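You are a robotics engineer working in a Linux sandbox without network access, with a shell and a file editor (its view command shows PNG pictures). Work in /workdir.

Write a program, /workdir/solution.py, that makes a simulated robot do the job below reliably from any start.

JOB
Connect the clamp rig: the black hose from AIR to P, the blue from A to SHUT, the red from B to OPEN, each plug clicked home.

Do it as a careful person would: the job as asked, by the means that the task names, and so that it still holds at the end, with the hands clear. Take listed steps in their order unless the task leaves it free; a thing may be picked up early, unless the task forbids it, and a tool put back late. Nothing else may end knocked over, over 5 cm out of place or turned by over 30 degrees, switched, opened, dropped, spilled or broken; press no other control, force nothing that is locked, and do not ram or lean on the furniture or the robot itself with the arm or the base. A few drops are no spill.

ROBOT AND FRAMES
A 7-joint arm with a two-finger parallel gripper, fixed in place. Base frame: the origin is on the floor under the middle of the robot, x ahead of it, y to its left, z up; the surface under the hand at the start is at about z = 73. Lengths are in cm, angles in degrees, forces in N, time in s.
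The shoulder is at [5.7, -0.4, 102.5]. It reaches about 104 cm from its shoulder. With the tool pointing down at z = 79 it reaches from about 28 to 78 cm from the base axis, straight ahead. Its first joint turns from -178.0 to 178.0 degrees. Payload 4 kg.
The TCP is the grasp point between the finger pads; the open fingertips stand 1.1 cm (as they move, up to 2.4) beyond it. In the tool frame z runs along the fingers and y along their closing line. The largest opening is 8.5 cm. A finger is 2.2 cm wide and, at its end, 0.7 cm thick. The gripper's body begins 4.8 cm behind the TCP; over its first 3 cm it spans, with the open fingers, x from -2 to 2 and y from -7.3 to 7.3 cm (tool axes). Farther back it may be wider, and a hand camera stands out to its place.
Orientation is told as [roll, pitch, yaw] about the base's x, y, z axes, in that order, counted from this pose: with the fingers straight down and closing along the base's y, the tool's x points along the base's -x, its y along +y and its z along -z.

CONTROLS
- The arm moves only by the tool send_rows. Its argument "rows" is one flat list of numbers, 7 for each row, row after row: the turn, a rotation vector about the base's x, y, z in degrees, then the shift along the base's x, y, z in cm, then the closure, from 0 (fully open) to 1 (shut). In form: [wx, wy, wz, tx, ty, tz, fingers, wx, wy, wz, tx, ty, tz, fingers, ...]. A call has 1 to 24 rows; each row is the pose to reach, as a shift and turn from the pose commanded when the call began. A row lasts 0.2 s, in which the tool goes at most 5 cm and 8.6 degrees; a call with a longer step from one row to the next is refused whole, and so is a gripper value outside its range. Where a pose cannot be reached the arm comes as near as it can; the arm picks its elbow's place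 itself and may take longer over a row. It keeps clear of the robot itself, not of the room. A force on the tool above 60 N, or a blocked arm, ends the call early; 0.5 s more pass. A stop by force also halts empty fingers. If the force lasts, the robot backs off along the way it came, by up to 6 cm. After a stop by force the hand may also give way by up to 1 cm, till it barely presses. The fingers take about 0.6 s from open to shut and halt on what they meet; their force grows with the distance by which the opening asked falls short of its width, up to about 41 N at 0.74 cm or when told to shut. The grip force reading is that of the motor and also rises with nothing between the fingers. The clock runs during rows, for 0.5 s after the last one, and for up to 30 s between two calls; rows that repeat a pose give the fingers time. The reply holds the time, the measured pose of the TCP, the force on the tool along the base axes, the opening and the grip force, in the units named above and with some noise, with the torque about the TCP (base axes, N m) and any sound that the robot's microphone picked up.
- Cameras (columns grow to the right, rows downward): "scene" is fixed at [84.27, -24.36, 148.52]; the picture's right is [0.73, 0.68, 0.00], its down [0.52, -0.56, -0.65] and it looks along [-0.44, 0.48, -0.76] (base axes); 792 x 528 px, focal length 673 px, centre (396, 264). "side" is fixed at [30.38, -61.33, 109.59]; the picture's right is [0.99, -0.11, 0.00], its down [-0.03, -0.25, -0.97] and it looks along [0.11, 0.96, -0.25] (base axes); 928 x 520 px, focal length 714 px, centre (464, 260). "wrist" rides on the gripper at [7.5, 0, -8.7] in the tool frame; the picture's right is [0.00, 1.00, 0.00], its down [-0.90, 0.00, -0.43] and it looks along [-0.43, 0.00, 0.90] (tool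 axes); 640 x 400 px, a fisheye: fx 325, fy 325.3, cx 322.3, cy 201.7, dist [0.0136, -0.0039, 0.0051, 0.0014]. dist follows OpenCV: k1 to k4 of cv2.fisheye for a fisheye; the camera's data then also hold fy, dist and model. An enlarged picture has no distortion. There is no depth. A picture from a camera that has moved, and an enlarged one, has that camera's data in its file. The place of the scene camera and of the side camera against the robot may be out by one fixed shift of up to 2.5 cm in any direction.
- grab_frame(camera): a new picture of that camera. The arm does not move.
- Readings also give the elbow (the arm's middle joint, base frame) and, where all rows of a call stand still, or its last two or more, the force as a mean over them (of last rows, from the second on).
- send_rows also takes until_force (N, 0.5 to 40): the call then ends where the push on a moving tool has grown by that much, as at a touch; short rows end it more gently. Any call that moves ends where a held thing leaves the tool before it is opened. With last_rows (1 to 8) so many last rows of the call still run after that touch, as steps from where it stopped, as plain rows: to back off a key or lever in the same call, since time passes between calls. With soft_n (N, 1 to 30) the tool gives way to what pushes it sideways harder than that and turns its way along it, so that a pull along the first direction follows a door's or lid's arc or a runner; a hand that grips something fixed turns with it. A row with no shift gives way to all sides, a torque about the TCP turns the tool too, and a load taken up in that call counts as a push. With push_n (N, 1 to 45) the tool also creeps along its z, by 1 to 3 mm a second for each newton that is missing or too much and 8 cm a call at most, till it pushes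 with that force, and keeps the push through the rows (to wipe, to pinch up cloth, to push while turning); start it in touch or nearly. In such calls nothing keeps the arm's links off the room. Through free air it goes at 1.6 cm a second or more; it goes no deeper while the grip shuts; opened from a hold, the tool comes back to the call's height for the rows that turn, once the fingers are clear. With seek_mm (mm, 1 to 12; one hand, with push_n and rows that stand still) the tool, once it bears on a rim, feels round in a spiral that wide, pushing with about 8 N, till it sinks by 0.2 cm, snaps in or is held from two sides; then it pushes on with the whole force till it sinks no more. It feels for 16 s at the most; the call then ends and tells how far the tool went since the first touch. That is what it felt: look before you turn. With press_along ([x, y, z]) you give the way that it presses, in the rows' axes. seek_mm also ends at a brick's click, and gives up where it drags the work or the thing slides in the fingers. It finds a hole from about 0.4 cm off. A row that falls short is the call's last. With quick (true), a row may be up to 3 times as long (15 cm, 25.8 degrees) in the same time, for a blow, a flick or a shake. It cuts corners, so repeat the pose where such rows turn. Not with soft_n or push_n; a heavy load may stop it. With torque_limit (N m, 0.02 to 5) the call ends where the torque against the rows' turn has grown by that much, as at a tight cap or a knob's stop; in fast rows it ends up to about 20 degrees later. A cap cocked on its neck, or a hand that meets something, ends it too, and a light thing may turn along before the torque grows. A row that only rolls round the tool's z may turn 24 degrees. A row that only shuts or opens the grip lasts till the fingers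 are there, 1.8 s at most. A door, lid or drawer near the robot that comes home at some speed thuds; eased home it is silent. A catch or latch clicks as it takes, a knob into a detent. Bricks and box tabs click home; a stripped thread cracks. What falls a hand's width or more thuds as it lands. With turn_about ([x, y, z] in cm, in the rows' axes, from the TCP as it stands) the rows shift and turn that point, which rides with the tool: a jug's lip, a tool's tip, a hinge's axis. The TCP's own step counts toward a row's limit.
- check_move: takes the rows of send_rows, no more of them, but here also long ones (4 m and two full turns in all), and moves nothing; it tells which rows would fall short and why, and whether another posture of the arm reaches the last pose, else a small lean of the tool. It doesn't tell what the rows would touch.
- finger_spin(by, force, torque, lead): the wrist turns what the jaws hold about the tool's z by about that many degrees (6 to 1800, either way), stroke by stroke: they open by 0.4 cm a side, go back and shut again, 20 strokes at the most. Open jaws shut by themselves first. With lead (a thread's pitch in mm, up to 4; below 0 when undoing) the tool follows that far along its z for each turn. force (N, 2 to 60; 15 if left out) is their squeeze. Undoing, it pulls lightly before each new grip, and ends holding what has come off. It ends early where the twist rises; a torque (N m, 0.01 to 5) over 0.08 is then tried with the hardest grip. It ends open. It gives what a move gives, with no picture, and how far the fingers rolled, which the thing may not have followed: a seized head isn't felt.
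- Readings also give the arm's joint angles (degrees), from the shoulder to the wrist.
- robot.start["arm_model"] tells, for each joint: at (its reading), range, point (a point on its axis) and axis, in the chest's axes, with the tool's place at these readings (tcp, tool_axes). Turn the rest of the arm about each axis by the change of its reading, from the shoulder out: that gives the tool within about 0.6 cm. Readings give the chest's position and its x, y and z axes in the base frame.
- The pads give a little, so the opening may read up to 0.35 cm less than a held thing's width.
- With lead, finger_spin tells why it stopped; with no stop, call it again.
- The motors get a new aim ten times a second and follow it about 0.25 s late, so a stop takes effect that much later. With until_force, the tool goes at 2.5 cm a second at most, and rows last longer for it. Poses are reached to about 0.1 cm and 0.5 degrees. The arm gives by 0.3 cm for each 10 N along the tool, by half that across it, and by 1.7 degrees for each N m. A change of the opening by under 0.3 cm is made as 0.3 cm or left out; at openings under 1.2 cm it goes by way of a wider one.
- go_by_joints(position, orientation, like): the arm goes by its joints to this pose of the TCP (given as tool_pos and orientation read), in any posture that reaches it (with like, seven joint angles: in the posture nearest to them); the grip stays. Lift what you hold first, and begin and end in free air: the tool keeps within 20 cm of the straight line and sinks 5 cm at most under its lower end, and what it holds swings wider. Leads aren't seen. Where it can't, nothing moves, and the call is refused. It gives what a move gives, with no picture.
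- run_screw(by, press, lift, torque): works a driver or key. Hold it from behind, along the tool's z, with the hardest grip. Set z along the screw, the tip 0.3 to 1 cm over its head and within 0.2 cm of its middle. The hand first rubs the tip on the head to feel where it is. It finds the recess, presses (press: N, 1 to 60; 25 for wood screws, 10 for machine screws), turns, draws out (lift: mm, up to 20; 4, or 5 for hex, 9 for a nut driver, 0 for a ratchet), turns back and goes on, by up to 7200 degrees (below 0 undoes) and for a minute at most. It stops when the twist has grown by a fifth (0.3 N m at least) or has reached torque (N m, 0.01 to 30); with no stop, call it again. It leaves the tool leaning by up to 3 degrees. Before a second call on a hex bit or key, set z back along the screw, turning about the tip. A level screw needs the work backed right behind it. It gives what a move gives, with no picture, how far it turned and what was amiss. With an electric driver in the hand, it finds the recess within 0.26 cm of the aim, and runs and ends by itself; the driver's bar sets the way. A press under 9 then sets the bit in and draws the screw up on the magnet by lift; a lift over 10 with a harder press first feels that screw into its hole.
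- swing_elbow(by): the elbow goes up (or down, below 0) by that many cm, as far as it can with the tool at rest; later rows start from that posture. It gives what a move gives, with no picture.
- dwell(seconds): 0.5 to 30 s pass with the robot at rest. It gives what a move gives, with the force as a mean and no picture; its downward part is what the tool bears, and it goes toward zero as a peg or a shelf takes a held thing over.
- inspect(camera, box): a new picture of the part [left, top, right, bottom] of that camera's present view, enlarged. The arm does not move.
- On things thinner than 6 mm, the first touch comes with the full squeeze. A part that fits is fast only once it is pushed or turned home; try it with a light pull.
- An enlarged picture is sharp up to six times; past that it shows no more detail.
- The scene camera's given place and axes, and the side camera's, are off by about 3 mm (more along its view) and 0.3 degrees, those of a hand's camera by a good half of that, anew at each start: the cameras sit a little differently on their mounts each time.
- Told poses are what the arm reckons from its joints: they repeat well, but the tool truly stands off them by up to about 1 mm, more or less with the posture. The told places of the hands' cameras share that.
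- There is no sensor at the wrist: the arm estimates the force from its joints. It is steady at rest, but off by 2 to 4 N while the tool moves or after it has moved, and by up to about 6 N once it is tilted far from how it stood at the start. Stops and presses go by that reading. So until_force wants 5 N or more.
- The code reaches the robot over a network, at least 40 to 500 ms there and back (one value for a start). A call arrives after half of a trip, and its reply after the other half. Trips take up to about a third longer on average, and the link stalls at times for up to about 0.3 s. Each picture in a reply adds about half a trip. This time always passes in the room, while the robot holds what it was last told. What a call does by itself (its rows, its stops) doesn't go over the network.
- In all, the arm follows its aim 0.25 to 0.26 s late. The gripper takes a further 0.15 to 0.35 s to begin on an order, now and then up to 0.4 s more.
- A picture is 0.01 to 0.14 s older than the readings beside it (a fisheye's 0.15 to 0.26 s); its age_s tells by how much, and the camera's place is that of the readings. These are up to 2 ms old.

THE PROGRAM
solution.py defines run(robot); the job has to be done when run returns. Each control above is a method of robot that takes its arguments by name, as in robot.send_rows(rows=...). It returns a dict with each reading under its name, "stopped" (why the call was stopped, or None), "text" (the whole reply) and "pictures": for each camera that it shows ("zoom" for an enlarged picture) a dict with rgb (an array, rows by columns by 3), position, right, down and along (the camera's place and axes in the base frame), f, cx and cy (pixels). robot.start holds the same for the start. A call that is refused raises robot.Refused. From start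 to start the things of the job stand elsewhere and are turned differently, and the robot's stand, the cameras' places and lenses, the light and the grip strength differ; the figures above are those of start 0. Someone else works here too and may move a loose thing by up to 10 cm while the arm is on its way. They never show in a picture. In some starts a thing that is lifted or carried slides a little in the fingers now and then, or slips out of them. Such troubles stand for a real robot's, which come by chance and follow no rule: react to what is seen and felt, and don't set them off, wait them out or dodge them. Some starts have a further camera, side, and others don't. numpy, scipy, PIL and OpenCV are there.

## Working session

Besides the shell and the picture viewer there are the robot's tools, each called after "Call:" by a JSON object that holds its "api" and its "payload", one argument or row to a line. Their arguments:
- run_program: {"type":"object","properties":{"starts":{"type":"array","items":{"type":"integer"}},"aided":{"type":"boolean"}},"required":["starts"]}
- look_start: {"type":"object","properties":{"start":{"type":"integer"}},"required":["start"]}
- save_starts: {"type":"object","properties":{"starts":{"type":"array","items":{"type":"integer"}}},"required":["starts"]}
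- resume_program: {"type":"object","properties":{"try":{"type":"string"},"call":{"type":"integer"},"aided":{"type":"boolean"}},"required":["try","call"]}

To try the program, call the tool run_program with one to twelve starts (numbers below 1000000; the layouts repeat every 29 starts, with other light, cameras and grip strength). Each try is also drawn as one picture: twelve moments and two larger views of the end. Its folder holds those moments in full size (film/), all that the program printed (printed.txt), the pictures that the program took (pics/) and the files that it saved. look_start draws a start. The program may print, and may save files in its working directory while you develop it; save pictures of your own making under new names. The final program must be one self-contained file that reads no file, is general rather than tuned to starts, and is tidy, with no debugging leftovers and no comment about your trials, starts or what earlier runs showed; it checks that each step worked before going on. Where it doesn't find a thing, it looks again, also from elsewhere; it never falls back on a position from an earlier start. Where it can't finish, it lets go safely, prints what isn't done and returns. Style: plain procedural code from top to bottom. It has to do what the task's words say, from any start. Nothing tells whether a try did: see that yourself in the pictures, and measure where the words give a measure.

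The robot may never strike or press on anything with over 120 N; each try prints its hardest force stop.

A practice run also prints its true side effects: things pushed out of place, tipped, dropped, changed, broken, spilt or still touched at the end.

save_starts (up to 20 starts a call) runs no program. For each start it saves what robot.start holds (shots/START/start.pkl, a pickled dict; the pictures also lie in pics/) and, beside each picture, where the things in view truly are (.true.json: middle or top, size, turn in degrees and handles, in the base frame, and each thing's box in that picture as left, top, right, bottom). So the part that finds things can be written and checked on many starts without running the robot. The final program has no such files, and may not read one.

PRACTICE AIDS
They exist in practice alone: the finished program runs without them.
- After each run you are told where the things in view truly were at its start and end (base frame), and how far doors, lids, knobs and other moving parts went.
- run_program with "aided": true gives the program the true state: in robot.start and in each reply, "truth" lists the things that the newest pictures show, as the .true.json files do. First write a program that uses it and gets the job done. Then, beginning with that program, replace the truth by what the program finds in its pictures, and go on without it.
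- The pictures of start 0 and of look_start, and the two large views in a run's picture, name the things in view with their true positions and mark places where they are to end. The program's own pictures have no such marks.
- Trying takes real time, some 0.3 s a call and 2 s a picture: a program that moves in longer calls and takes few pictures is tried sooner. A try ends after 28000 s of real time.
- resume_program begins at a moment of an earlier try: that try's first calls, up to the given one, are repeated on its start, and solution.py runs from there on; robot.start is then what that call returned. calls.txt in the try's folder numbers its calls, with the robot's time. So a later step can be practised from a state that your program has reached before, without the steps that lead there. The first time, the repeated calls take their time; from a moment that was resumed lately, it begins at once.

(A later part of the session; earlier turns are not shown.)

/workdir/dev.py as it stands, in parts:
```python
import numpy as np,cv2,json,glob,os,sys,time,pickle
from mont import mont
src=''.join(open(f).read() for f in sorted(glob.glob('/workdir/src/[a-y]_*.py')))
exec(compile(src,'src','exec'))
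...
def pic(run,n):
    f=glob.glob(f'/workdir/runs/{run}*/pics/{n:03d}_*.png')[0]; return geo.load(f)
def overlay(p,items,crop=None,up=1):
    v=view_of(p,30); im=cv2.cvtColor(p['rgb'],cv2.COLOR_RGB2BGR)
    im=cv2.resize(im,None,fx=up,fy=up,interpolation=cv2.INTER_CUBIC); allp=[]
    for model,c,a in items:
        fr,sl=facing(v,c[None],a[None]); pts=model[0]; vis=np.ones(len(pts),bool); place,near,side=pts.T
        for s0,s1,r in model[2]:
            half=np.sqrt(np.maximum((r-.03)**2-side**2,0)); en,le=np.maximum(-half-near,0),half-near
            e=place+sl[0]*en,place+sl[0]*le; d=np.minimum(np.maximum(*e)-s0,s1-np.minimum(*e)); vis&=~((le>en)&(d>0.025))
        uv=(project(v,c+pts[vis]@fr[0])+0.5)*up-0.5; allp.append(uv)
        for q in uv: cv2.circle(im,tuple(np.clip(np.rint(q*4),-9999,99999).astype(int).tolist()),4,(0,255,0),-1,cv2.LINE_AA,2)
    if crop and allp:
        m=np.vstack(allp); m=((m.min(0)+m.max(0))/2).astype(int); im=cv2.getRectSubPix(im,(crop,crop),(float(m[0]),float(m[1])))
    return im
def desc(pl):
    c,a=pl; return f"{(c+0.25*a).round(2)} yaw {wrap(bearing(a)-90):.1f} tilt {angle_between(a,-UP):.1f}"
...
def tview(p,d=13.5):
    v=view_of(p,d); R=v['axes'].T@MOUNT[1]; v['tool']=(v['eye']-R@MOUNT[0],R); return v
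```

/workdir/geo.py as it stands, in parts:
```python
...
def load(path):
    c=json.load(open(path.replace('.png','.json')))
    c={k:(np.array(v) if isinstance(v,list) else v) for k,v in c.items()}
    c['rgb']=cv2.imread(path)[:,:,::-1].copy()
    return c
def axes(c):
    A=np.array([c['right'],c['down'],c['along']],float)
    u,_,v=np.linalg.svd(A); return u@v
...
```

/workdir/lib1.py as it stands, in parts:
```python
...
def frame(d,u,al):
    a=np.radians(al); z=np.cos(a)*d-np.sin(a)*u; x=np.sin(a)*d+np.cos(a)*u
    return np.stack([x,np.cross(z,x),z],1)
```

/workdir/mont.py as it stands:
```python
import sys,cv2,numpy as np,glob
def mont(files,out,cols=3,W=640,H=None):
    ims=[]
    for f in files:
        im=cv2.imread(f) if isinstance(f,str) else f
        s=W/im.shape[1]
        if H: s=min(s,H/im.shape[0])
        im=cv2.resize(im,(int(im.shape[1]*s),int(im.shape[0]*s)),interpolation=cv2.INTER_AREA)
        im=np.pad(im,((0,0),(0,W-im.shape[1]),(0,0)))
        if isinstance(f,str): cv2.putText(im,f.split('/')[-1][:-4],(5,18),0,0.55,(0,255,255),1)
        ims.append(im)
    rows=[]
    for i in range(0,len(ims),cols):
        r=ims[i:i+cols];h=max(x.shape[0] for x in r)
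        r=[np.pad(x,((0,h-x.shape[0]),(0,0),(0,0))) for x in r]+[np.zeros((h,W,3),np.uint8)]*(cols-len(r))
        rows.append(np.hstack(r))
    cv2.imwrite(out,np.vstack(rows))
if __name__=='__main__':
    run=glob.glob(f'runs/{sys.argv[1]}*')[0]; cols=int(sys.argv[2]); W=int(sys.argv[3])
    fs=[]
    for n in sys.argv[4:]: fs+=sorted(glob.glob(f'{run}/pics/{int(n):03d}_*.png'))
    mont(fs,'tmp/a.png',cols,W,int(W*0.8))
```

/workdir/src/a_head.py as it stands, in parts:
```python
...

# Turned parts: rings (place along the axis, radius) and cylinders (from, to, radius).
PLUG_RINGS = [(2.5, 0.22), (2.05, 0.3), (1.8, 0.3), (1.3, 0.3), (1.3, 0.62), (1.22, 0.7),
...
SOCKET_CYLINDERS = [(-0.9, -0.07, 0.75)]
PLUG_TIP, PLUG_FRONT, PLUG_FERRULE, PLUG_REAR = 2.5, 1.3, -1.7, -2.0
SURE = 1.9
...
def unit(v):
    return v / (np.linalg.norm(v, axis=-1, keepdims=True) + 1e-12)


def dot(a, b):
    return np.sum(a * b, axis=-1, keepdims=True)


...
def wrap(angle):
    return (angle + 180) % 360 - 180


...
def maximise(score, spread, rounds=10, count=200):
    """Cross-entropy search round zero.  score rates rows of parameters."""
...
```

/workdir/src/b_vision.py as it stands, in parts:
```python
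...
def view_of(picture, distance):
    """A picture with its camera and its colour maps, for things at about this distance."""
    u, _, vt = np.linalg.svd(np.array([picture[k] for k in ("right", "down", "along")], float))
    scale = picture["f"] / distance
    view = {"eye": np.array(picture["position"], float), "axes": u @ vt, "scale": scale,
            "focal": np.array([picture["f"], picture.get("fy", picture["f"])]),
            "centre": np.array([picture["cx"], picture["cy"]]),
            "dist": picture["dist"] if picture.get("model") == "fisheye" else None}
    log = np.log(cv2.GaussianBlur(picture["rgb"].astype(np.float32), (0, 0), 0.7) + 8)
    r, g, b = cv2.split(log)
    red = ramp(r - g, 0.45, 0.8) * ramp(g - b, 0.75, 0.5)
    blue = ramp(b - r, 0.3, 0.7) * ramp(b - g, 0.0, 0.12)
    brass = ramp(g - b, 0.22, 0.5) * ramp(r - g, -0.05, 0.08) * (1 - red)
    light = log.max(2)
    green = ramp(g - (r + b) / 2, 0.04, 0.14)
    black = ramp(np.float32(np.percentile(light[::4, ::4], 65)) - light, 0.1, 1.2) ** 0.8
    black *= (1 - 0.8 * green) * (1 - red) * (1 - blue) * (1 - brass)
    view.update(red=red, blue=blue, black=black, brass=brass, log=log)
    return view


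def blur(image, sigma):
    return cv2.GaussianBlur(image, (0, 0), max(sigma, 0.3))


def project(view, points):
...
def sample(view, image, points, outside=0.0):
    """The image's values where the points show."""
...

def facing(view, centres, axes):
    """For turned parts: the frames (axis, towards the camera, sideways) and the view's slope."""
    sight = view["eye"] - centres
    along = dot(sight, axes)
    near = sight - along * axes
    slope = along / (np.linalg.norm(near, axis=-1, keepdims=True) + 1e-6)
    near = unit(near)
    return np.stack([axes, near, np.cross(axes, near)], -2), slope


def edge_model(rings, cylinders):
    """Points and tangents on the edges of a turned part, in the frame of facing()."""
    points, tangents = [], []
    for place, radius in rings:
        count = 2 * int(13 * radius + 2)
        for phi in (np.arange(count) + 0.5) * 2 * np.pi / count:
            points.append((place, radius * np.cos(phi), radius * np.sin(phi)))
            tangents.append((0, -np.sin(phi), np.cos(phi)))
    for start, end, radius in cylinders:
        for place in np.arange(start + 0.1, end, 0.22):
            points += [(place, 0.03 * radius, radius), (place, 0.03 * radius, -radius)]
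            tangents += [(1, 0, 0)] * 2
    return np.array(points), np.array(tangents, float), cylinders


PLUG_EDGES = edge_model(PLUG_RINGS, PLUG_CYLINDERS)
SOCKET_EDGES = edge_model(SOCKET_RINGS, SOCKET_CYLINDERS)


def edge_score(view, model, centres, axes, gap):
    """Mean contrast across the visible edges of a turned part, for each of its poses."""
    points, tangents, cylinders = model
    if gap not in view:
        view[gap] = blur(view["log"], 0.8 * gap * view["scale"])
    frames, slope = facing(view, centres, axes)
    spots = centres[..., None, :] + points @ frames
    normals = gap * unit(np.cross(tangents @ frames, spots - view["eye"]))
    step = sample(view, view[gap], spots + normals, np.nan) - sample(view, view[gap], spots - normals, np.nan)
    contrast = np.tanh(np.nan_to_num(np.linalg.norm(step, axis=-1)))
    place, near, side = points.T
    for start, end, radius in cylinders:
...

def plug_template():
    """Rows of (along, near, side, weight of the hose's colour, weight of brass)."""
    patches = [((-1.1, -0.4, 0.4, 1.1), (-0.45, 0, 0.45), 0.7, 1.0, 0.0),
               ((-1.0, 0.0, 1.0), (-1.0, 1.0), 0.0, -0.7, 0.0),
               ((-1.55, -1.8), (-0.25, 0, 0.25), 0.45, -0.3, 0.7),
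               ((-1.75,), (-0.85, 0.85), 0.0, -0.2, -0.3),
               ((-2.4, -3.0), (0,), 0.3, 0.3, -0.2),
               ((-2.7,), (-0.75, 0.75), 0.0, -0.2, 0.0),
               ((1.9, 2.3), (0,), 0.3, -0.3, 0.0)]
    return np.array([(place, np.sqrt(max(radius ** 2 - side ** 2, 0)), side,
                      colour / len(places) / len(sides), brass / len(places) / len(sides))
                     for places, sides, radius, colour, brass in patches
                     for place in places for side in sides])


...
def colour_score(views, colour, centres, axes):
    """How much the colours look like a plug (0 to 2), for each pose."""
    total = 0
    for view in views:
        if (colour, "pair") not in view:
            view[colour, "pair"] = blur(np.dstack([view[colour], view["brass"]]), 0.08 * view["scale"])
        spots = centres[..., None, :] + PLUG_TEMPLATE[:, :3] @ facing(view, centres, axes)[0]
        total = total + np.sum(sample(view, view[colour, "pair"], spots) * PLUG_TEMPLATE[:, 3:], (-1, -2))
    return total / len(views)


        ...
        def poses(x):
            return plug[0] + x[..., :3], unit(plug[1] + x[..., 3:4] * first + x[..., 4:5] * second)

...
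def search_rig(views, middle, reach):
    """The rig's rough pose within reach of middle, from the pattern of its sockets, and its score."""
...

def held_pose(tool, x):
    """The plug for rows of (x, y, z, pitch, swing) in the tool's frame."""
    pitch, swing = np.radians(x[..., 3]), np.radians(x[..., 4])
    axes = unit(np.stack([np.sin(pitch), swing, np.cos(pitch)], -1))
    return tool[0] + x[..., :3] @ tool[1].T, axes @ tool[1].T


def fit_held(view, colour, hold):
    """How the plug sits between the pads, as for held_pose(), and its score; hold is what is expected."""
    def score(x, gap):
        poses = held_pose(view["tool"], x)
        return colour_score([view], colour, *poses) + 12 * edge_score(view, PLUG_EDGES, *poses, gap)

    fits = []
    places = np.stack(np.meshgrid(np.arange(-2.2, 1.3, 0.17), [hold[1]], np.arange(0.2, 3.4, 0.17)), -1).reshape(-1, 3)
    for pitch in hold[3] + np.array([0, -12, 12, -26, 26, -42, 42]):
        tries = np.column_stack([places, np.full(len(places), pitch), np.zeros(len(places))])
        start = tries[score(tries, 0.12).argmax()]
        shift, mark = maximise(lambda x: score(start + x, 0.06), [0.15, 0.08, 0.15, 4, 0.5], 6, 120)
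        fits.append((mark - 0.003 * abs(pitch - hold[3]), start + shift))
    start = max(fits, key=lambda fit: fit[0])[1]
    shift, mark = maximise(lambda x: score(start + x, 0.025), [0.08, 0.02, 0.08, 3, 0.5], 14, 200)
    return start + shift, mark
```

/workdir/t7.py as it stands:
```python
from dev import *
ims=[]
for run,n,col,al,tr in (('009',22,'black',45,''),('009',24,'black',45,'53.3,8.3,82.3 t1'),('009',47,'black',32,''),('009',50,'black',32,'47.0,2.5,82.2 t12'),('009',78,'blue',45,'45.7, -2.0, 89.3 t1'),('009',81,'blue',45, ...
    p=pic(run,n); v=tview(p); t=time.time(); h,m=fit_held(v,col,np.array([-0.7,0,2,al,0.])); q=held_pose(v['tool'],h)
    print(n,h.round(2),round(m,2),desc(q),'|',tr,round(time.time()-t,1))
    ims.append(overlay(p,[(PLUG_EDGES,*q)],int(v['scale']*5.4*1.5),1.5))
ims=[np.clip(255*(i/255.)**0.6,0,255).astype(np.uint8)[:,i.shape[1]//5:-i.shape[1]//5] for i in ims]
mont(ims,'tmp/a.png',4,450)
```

View /workdir/tmp/a.png

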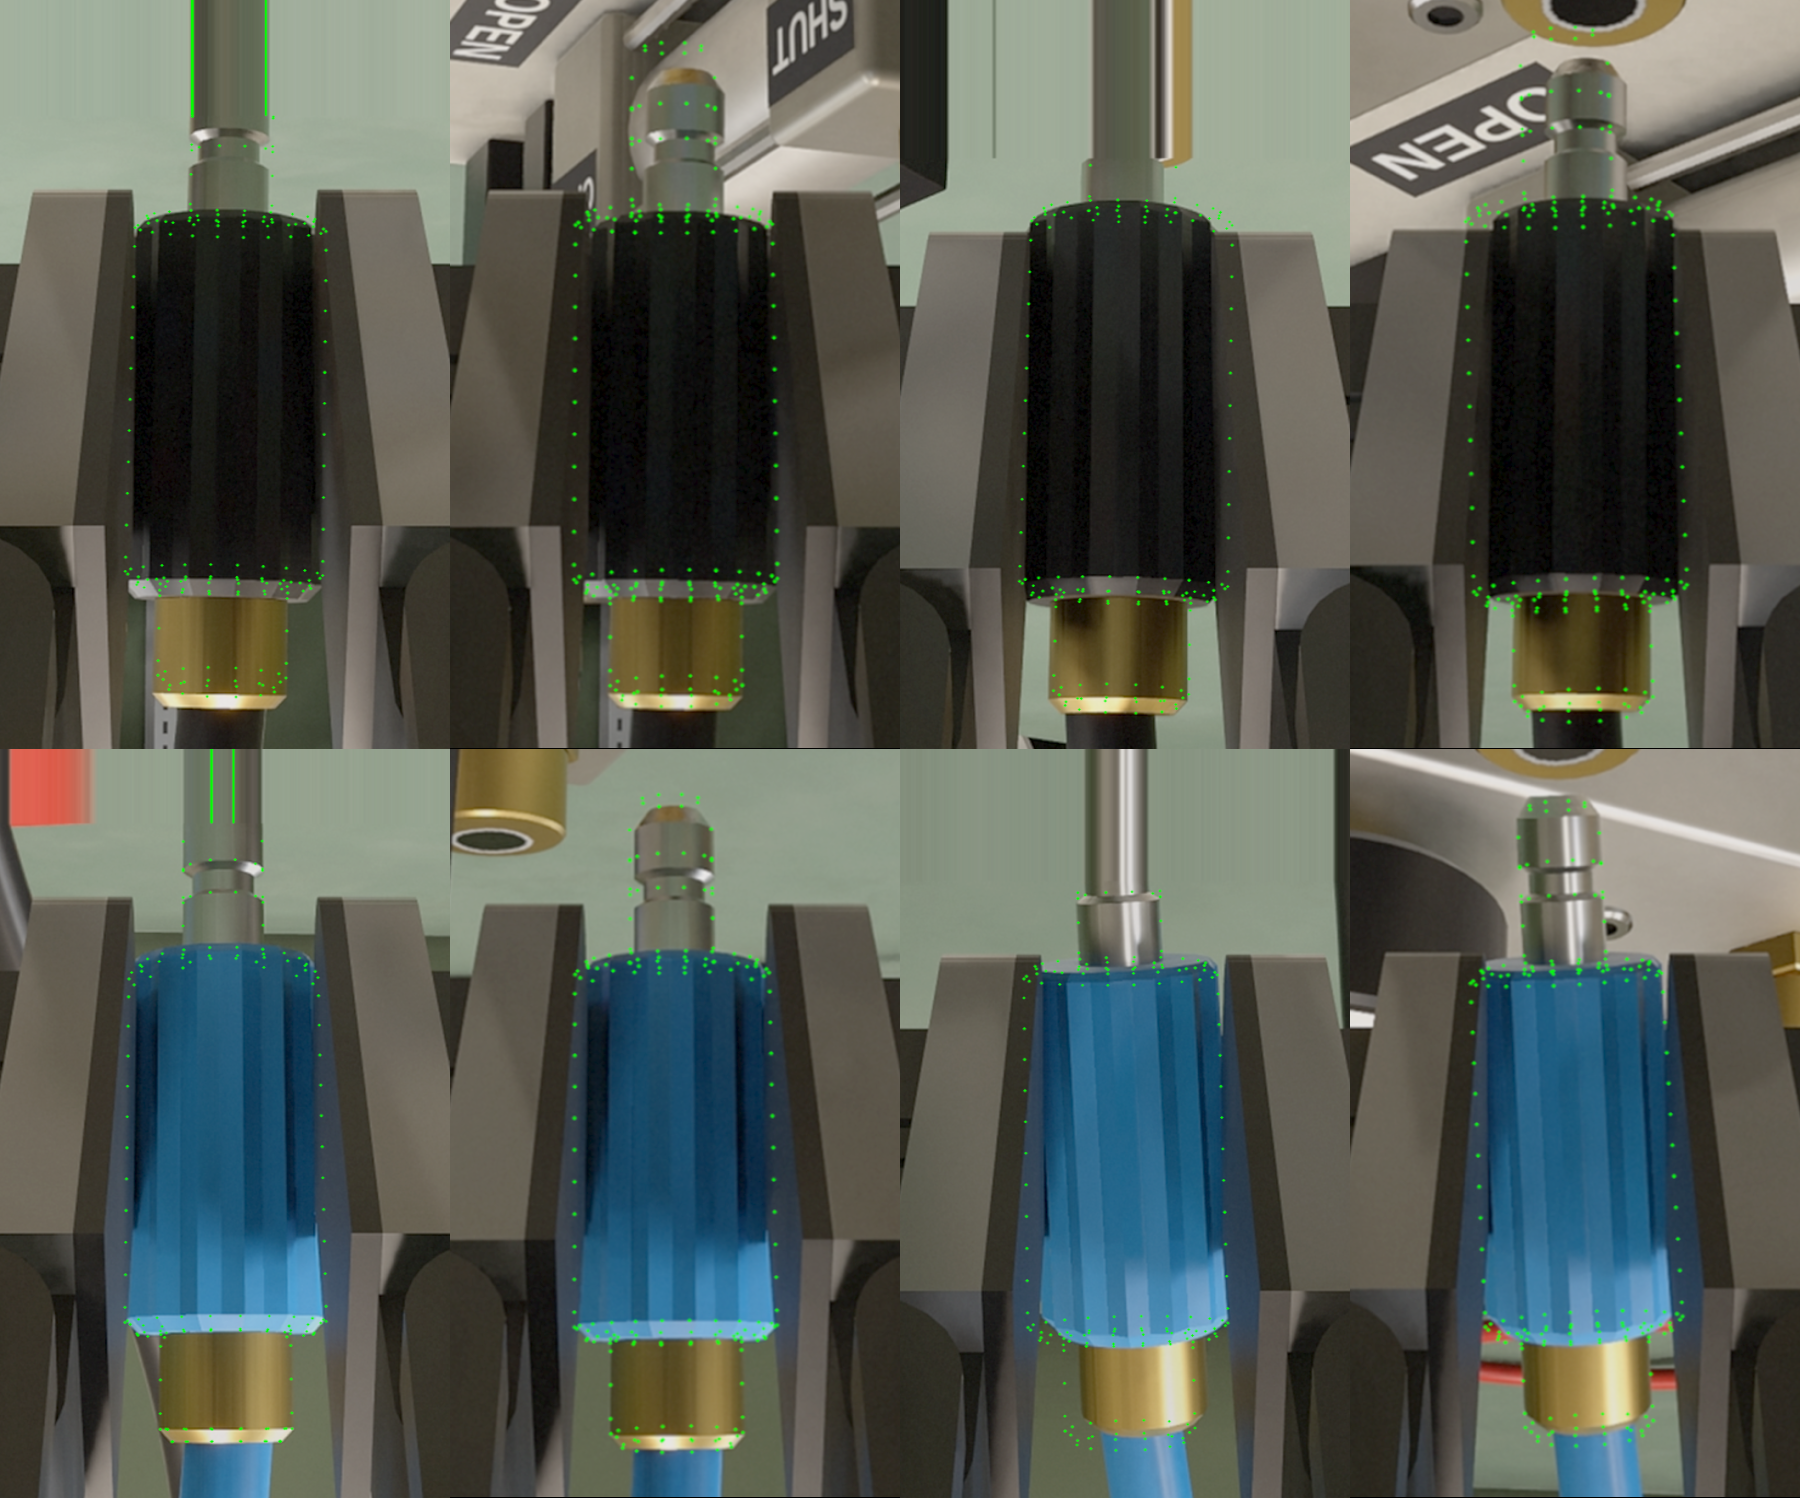

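```bash
cd /workdir; cat > t8.py <<'EOF'
from dev import *
ims=[]
for n,h in ((81,[-0.80,0.02,2.08,45.3,0]),(24,[-0.62,0.04,2.2,45.3,0.8])):
    p=pic('009',n); v=tview(p); c,a=held_pose(v['tool'],np.array(h,float))
    fr=facing(v,c,a)[0]; K=380
    s=np.arange(-2.3,2.7,1/K); t=np.arange(-0.9,0.9,1/K)
    P=c+s[None,:,None]*fr[0]+t[:,None,None]*fr[2]
    uv=project(v,P).astype(np.float32); im=cv2.remap(p['rgb'][:,:,::-1].copy(),uv,None,cv2.INTER_CUBIC)
    im=np.clip(255*(im/255.)**0.6,0,255).astype(np.uint8)
    for x in np.arange(-2.3,2.7,0.1):
        X=int(round((x+2.3)*K))
        for y in np.arange(-0.8,0.81,0.1): cv2.circle(im,(X,int(round((y+0.9)*K))),1,(0,255,255),-1)
        if round(x*10)%2==0: cv2.putText(im,f'{x:.1f}',(X-16,16),0,0.5,(0,0,255),1)
    ims.append(im); print(((v['eye']-c)@fr.T).round(2))
cv2.imwrite('tmp/a.png',np.vstack(ims))
EOF
python3 t8.py
```

```text
[-1.72 13.52 -0.  ]
[-1.93 13.48 -0.  ]
```

View /workdir/tmp/a.png

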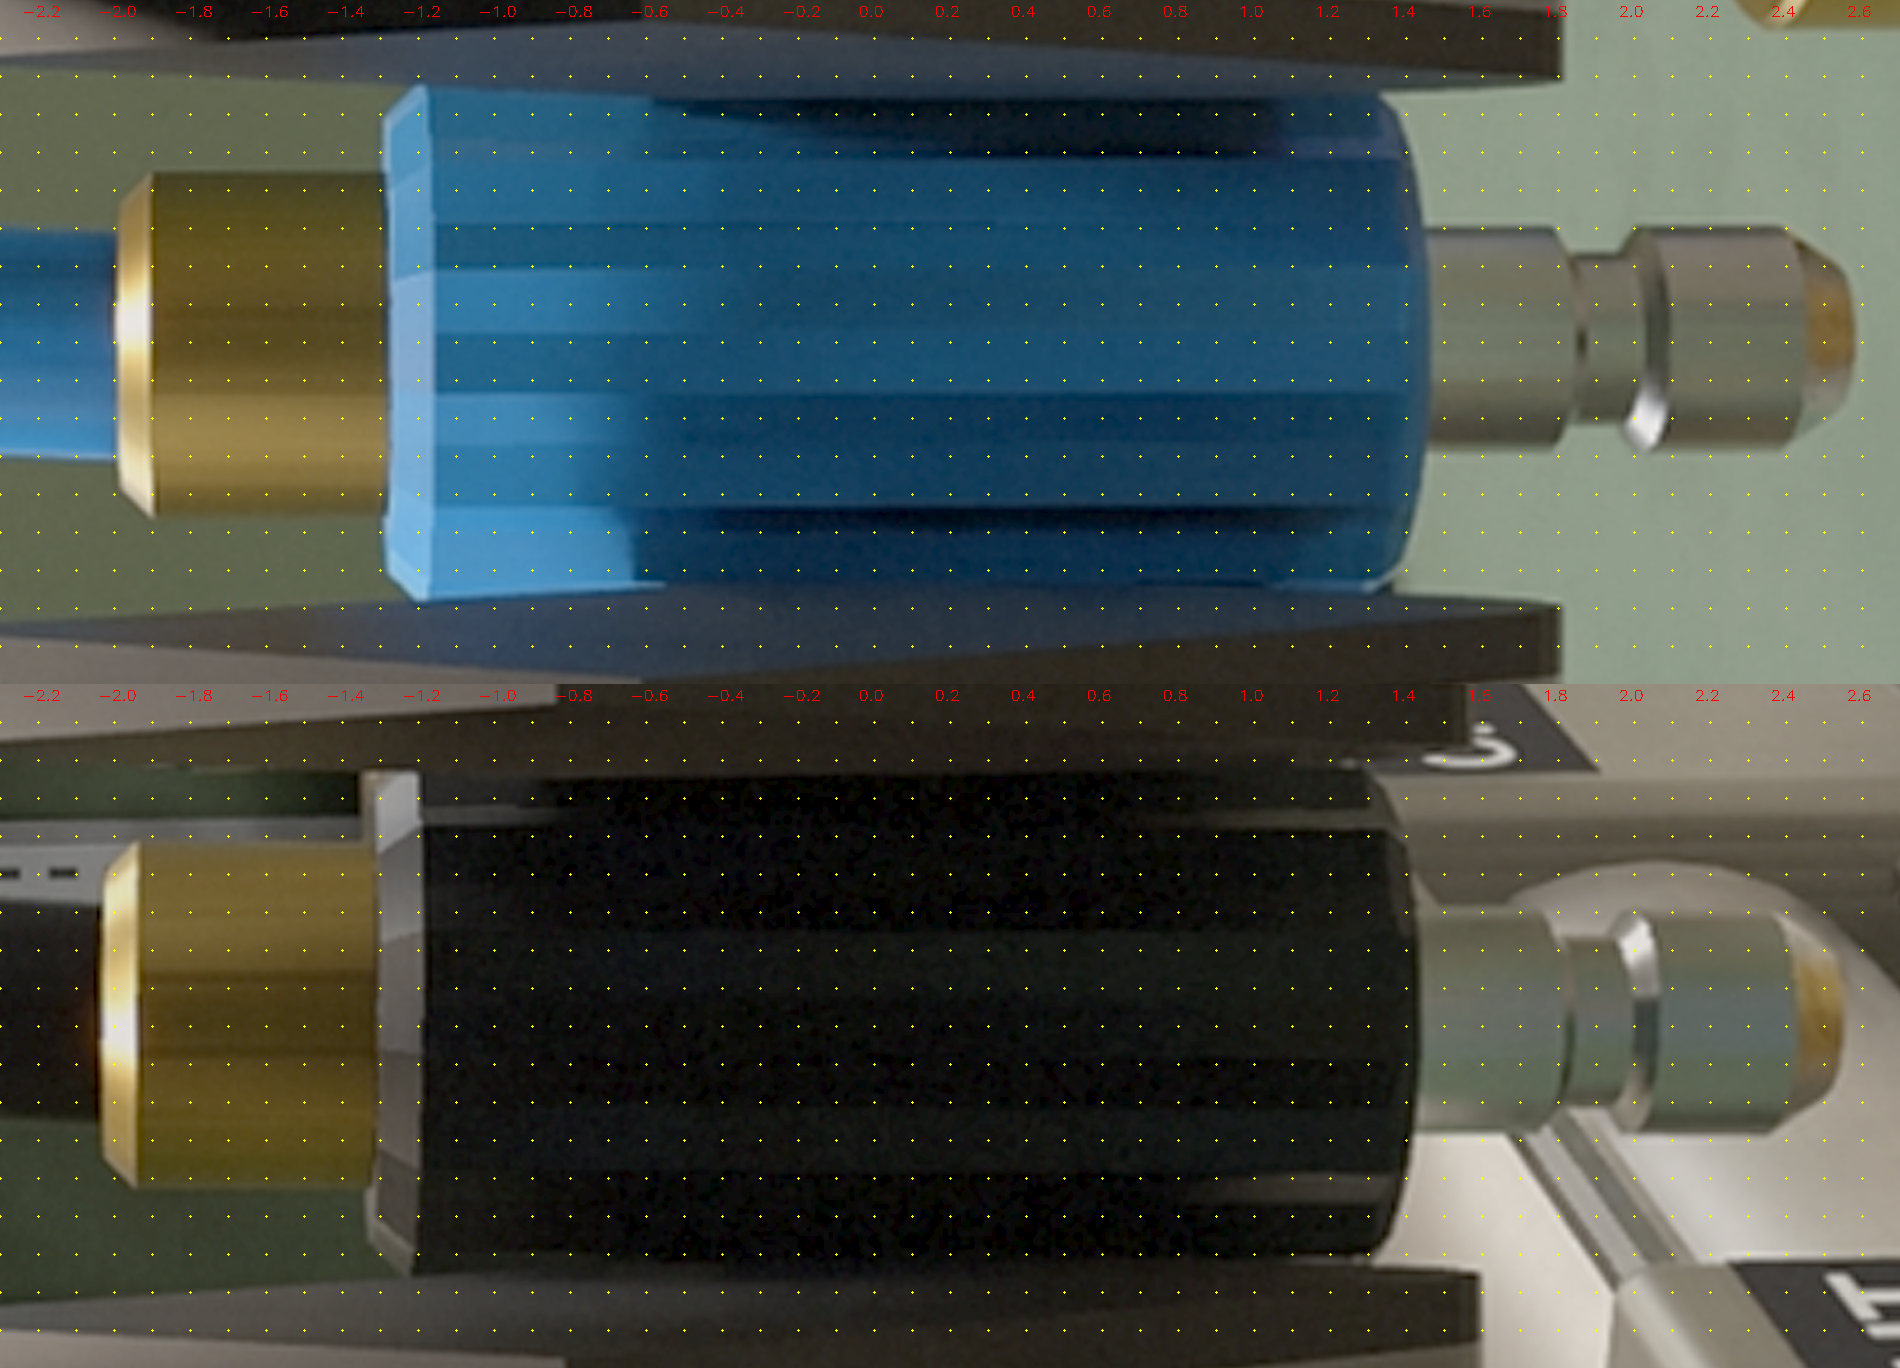

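```bash
cd /workdir; python3 - <<'EOF'
s=open('src/a_head.py').read()
a=s.index("# Turned parts"); b=s.index("PLUG_TIP,")
s=s[:a]+'''# Turned parts, along their axes.  Faces: (place, radius, radius of what stands out of it, way it faces).
# Rings: (place, radius).  Sides: (from, to, radius).
PLUG_FACES = [(2.5, 0.17, 0.0, 1), (1.3, 0.62, 0.29, 1), (-1.3, 0.59, 0.45, -1), (-2.0, 0.35, 0.3, -1)]
PLUG_RINGS = [(2.36, 0.29), (1.99, 0.29), (1.76, 0.29), (-1.2, 0.68), (-1.91, 0.45)]
PLUG_SIDES = [(2.0, 2.36, 0.29), (1.4, 1.76, 0.29), (-1.91, -1.3, 0.45)]
BODY_SIDE = (-1.2, 1.24, 0.68)
SOCKET_FACES = [(0.0, 0.36, 0.0, 1), (0.0, 0.425, 0.0, 1), (-0.04, 0.73, 0.0, 1)]
SOCKET_RINGS = [(0.0, 0.36), (0.0, 0.425), (-0.04, 0.73)]
SOCKET_SIDES = [(-0.8, -0.07, 0.75)]
'''+s[b:]
open('src/a_head.py','w').write(s)
s=open('src/b_vision.py').read()
a=s.index("def facing"); b=s.index("def plug_template")
s=s[:a]+'''def facing(view, centres, axes):
    """For turned parts: their frames, as rows (axis, towards the camera, sideways)."""
    sight = view["eye"] - centres
    near = unit(sight - dot(sight, axes) * axes)
    return np.stack([axes, near, np.cross(axes, near)], -2)


def edge_model(faces, rings, sides, spacing):
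    """The edges of a turned part as rows of (place, near, near if seen from beyond, side, on a circle)."""
    rows = []
    for place, radius, inner, way in faces + [(*ring, ring[1], 1) for ring in rings]:
        count = int(3 * radius / spacing) + 2
        for side in radius * np.sin(np.radians(np.linspace(-68, 68, count))):
            rim = np.sqrt(radius ** 2 - side ** 2)
            in_sight = np.sqrt(inner ** 2 - side ** 2) if abs(side) < inner else -rim
            rows.append((place, *(rim, in_sight)[::way], side, 1))
    for start, end, radius in sides:
        for place in np.arange(start + spacing / 2, end, spacing):
            rows += [(place, 0, 0, radius, 0), (place, 0, 0, -radius, 0)]
    return np.array(rows, float)


PLUG_EDGES = edge_model(PLUG_FACES, PLUG_RINGS, PLUG_SIDES + [BODY_SIDE], 0.2)
HELD_EDGES = edge_model(PLUG_FACES, PLUG_RINGS, PLUG_SIDES, 0.1)
SOCKET_EDGES = edge_model(SOCKET_FACES, SOCKET_RINGS, SOCKET_SIDES, 0.2)


def edge_points(view, model, centres, axes):
    """The points and tangents of a turned part's edges, for each of its poses."""
    place, near, near_beyond, side, circle = model.T
    near = np.where(dot(view["eye"] - centres, axes) > place, near_beyond, near)
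    frames = facing(view, centres, axes)
    points = np.stack(np.broadcast_arrays(place, near, side), -1) @ frames
    tangents = np.stack(np.broadcast_arrays(1 - circle, -side * circle, near * circle), -1) @ frames
    return centres[..., None, :] + points, tangents


def edge_score(view, model, centres, axes, gap):
    """Mean contrast across the edges of a turned part, for each of its poses."""
    if gap not in view:
        view[gap] = blur(view["rgb"], 0.7 * gap * view["scale"])
    points, tangents = edge_points(view, model, centres, axes)
    normals = gap * unit(np.cross(tangents, points - view["eye"]))
    step = sample(view, view[gap], points + normals, np.nan) - sample(view, view[gap], points - normals, np.nan)
    contrast = np.nan_to_num(np.linalg.norm(step, axis=-1))
    return 0.4 * np.log1p(contrast / 20).mean(-1)


'''+s[b:]
s=s.replace('facing(view, centres, axes)[0]','facing(view, centres, axes)')
s=s.replace('''    log = np.log(cv2.GaussianBlur(picture["rgb"].astype(np.float32), (0, 0), 0.7) + 8)
''','''    rgb = picture["rgb"].astype(np.float32)
    log = np.log(blur(rgb, 0.7) + 8)
''').replace("brass=brass, log=log)","brass=brass, rgb=rgb)")
s=s.replace("12 * edge_score(view, PLUG_EDGES, *poses, gap)","12 * edge_score(view, HELD_EDGES, *poses, gap)")
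s=s.replace("[0.15, 0.08, 0.15, 4, 0.5]","[0.15, 0.08, 0.15, 4, 1.5]").replace("[0.08, 0.02, 0.08, 3, 0.5]","[0.08, 0.02, 0.08, 3, 0.7]")
open('src/b_vision.py','w').write(s)
s=open('dev.py').read()
a=s.index("        fr,sl=facing"); b=s.index("        for q in uv")
s=s[:a]+"        uv=(project(v,edge_points(v,model,c,a)[0])+0.5)*up-0.5; allp.append(uv)\n"+s[b:]
s=s.replace("from mont import mont","from mont import mont\nnp.set_printoptions(suppress=True,linewidth=160)")
open('dev.py','w').write(s)
EOF
sed -i 's/overlay(p,\[(PLUG_EDGES/overlay(p,[(HELD_EDGES/' t7.py; python3 t7.py
```

```text
22 [-0.6   0.02  2.14 45.75  1.12] 8.14 [53.16  8.27 89.06] yaw -54.6 tilt 1.3 |  0.5
24 [-0.61  0.03  2.15 45.29  1.41] 8.14 [53.38  8.3  82.17] yaw -76.6 tilt 1.4 | 53.3,8.3,82.3 t1 0.4
47 [-0.09  0.02  1.93 43.51  0.79] 6.89 [47.11  2.48 88.87] yaw 29.7 tilt 11.7 |  0.5
50 [ 1.2  -0.02  0.56 66.95 -2.35] 6.24 [45.91  4.1  82.66] yaw 37.9 tilt 34.8 | 47.0,2.5,82.2 t12 0.4
78 [-0.77  0.02  2.08 45.86 -0.15] 8.32 [45.68 -2.08 89.2 ] yaw 173.4 tilt 0.9 | 45.7, -2.0, 89.3 t1 0.4
81 [-0.78  0.02  2.08 45.91 -0.42] 9.35 [45.63 -2.22 82.3 ] yaw -139.1 tilt 1.0 | 45.6,-2.1,82.4 t1 0.4
104 [-0.8  -0.    2.65 69.49 -2.42] 6.53 [57.08  1.64 89.3 ] yaw -166.8 tilt 37.6 | 57.2, 1.4, 89.5 t33 0.4
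106 [-0.52 -0.    2.39 64.69 -2.84] 8.62 [57.14  0.67 82.7 ] yaw -165.9 tilt 32.4 | 57.1,0.8,82.8 t33 0.5
```

```bash
cd /workdir; python3 - <<'EOF'
s=open('src/b_vision.py').read()
a=s.index("def held_pose")
s=s[:a]+'''def fit_held(view, colour, expected):
    """The plug between the pads and its score; expected and the answer are in the tool's frame."""
    position, axes = view["tool"]
    rear = expected[0] - PLUG_FRONT * expected[1]
    sight = unit(rear - (view["eye"] - position) @ axes)
    shifts = np.array([np.cross([0, 1.0, 0], sight), sight, [0, 1.0, 0]])
    pitch = np.arctan2(expected[1][0], expected[1][2])

    def poses(x):
        """Rows of (across the view, along the view, sideways, pitch, swing) about the body's rear face."""
        angles = pitch + np.radians(x[..., 3])
        axis = unit(np.stack([np.sin(angles), np.radians(x[..., 4]), np.cos(angles)], -1))
        return rear * [1, 0, 1] + x[..., :3] @ shifts + PLUG_FRONT * axis, axis

    def score(x, gap):
        centre, axis = poses(x)
        plug = position + centre @ axes.T, axis @ axes.T
        return colour_score([view], colour, *plug) + 12 * edge_score(view, HELD_EDGES, *plug, gap)

    fits = []
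    for tilt in (0, -10, 10, -22, 22, -38, 38):
        grid = np.meshgrid(np.arange(-2, 2, 0.06), np.arange(-1.6, 1.7, 0.4), [-0.12, 0, 0.12], [tilt], [0])
        tries = np.stack(grid, -1).reshape(-1, 5)
        start = tries[np.argmax(score(tries, 0.06) - 0.2 * np.linalg.norm(tries[:, :2], axis=1))]
        shift, mark = maximise(lambda x: score(start + x, 0.04), [0.04, 0.2, 0.06, 4, 1.5], 7, 120)
        fits.append((mark, start + shift))
    start = max(fits, key=lambda fit: fit[0])[1]
    shift, mark = maximise(lambda x: score(start + x, 0.022), [0.02, 0.08, 0.02, 3, 0.6], 14, 200)
    return poses(start + shift), mark


'''
open('src/b_vision.py','w').write(s)
EOF
cat > t7.py <<'EOF'
from dev import *
ims=[]
for run,n,col,al,tr in (('009',22,'black',45,''),('009',24,'black',45,'53.3,8.3,82.3 t1'),('009',47,'black',32,''),('009',50,'black',32,'47.0,2.5,82.2 t12'),('009',78,'blue',45,'45.7, -2.0, 89.3 t1'),('009',81,'blue',45,'45.6,-2.1,82.4 t1'),('009',104,'blue',32,'57.2, 1.4, 89.5 t33'),('009',106,'blue',32,'57.1,0.8,82.8 t33')):
    p=pic(run,n); v=tview(p); t=time.time(); h,m=fit_held(v,col,(np.array([-0.5,0,2]),np.array([np.sin(np.radians(al)),0,np.cos(np.radians(al))]))); q=(v['tool'][0]+v['tool'][1]@h[0],v['tool'][1]@h[1])
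    print(n,h[0].round(2),np.degrees([np.arctan2(h[1][0],h[1][2]),h[1][1]]).round(1),round(m,2),desc(q),'|',tr,round(time.time()-t,1))
    ims.append(overlay(p,[(HELD_EDGES,*q)],int(v['scale']*5.4*1.5),1.5))
ims=[np.clip(255*(i/255.)**0.6,0,255).astype(np.uint8)[:,i.shape[1]//5:-i.shape[1]//5] for i in ims]
mont(ims,'tmp/a.png',4,450)
EOF
python3 t7.py
cat > t9.py <<'EOF'
from dev import *
for s in range(40):
    st=pickle.load(open(f'shots/{s}/start.pkl','rb')); T=json.load(open(f'shots/{s}/pics/000_scene.true.json'))['things']
    tr=[t for t in T if 'rig' in t['name']][0]
    p=st['pictures']['scene']; e=np.array(p['position']); a=np.array(p['along']); mid=e+a*(TABLE_Z-e[2])/a[2]
    t=time.time(); v=view_of(p,np.linalg.norm(mid-e)); rig,m=search_rig([v],mid,45)
    print(s,(rig[:3]-[*tr['centre'][:2],73]).round(1),round(wrap(rig[3]-tr['yaw']),1),round(m,2),tr['centre'][:2],tr['yaw'],mid.round(),round(time.time()-t,1))
EOF
python3 t9.py
```

```text
22 [-0.6   0.02  2.14] [45.6  1.1] 8.11 [53.16  8.28 89.07] yaw -59.4 tilt 1.2 |  1.0
24 [-0.61  0.02  2.15] [45.3  1.4] 8.09 [53.38  8.3  82.17] yaw -75.6 tilt 1.4 | 53.3,8.3,82.3 t1 0.9
47 [-0.08  0.02  1.92] [43.6  0.8] 6.86 [47.11  2.48 88.88] yaw 29.9 tilt 11.8 |  0.9
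50 [-0.09  0.02  1.94] [44.4  0.7] 7.27 [47.03  2.55 82.14] yaw 29.9 tilt 12.2 | 47.0,2.5,82.2 t12 0.9
78 [-0.77  0.02  2.07] [45.7 -0.2] 8.3 [45.68 -2.09 89.2 ] yaw 176.8 tilt 0.8 | 45.7, -2.0, 89.3 t1 0.8
81 [-0.77  0.02  2.08] [45.7 -0.4] 9.31 [45.63 -2.23 82.3 ] yaw -132.1 tilt 0.8 | 45.6,-2.1,82.4 t1 0.8
104 [-0.8   0.    2.65] [70.  -2.4] 6.27 [57.08  1.65 89.31] yaw -166.9 tilt 38.1 | 57.2, 1.4, 89.5 t33 1.0
106 [-0.52  0.    2.39] [64.8 -2.8] 8.54 [57.14  0.67 82.7 ] yaw -165.9 tilt 32.5 | 57.1,0.8,82.8 t33 0.9
0 [-0.6  0.3  0. ] -2.0 1.0 [51.2, -1.5] -106.0 [40. 23. 73.] 0.1
1 [-0.1 -0.3  0. ] 2.0 1.0 [63.4, 17.7] -68.0 [33. 36. 73.] 0.1Traceback (most recent call last):
  File "/workdir/t9.py", line 4, in <module>
    tr=[t for t in T if 'rig' in t['name']][0]
       ~~~~~~~~~~~~~~~~~~~~~~~~~~~~~~~~~~~~^^^
IndexError: list index out of range
```

```bash
cd /workdir; python3 - <<'EOF'
s=open('t9.py').read()
s=s.replace("T=json.load(open(f'shots/{s}/pics/000_scene.true.json'))['things']","T=[t for f in glob.glob(f'shots/{s}/pics/*.true.json') for t in json.load(open(f))['things']]")
open('t9.py','w').write(s)
EOF
python3 t9.py; python3 -c "
from mont import mont
mont([f'shots/{s}/pics/000_{c}.png' for s in (2,28) for c in ('scene','side')],'tmp/a.png',2,700)"
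```

```text
0 [-0.6  0.3  0. ] -2.0 1.0 [51.2, -1.5] -106.0 [40. 23. 73.] 0.1
1 [-0.1 -0.3  0. ] 2.0 1.0 [63.4, 17.7] -68.0 [33. 36. 73.] 0.1Traceback (most recent call last):
  File "/workdir/t9.py", line 4, in <module>
    tr=[t for t in T if 'rig' in t['name']][0]
       ~~~~~~~~~~~~~~~~~~~~~~~~~~~~~~~~~~~~^^^
IndexError: list index out of range
```

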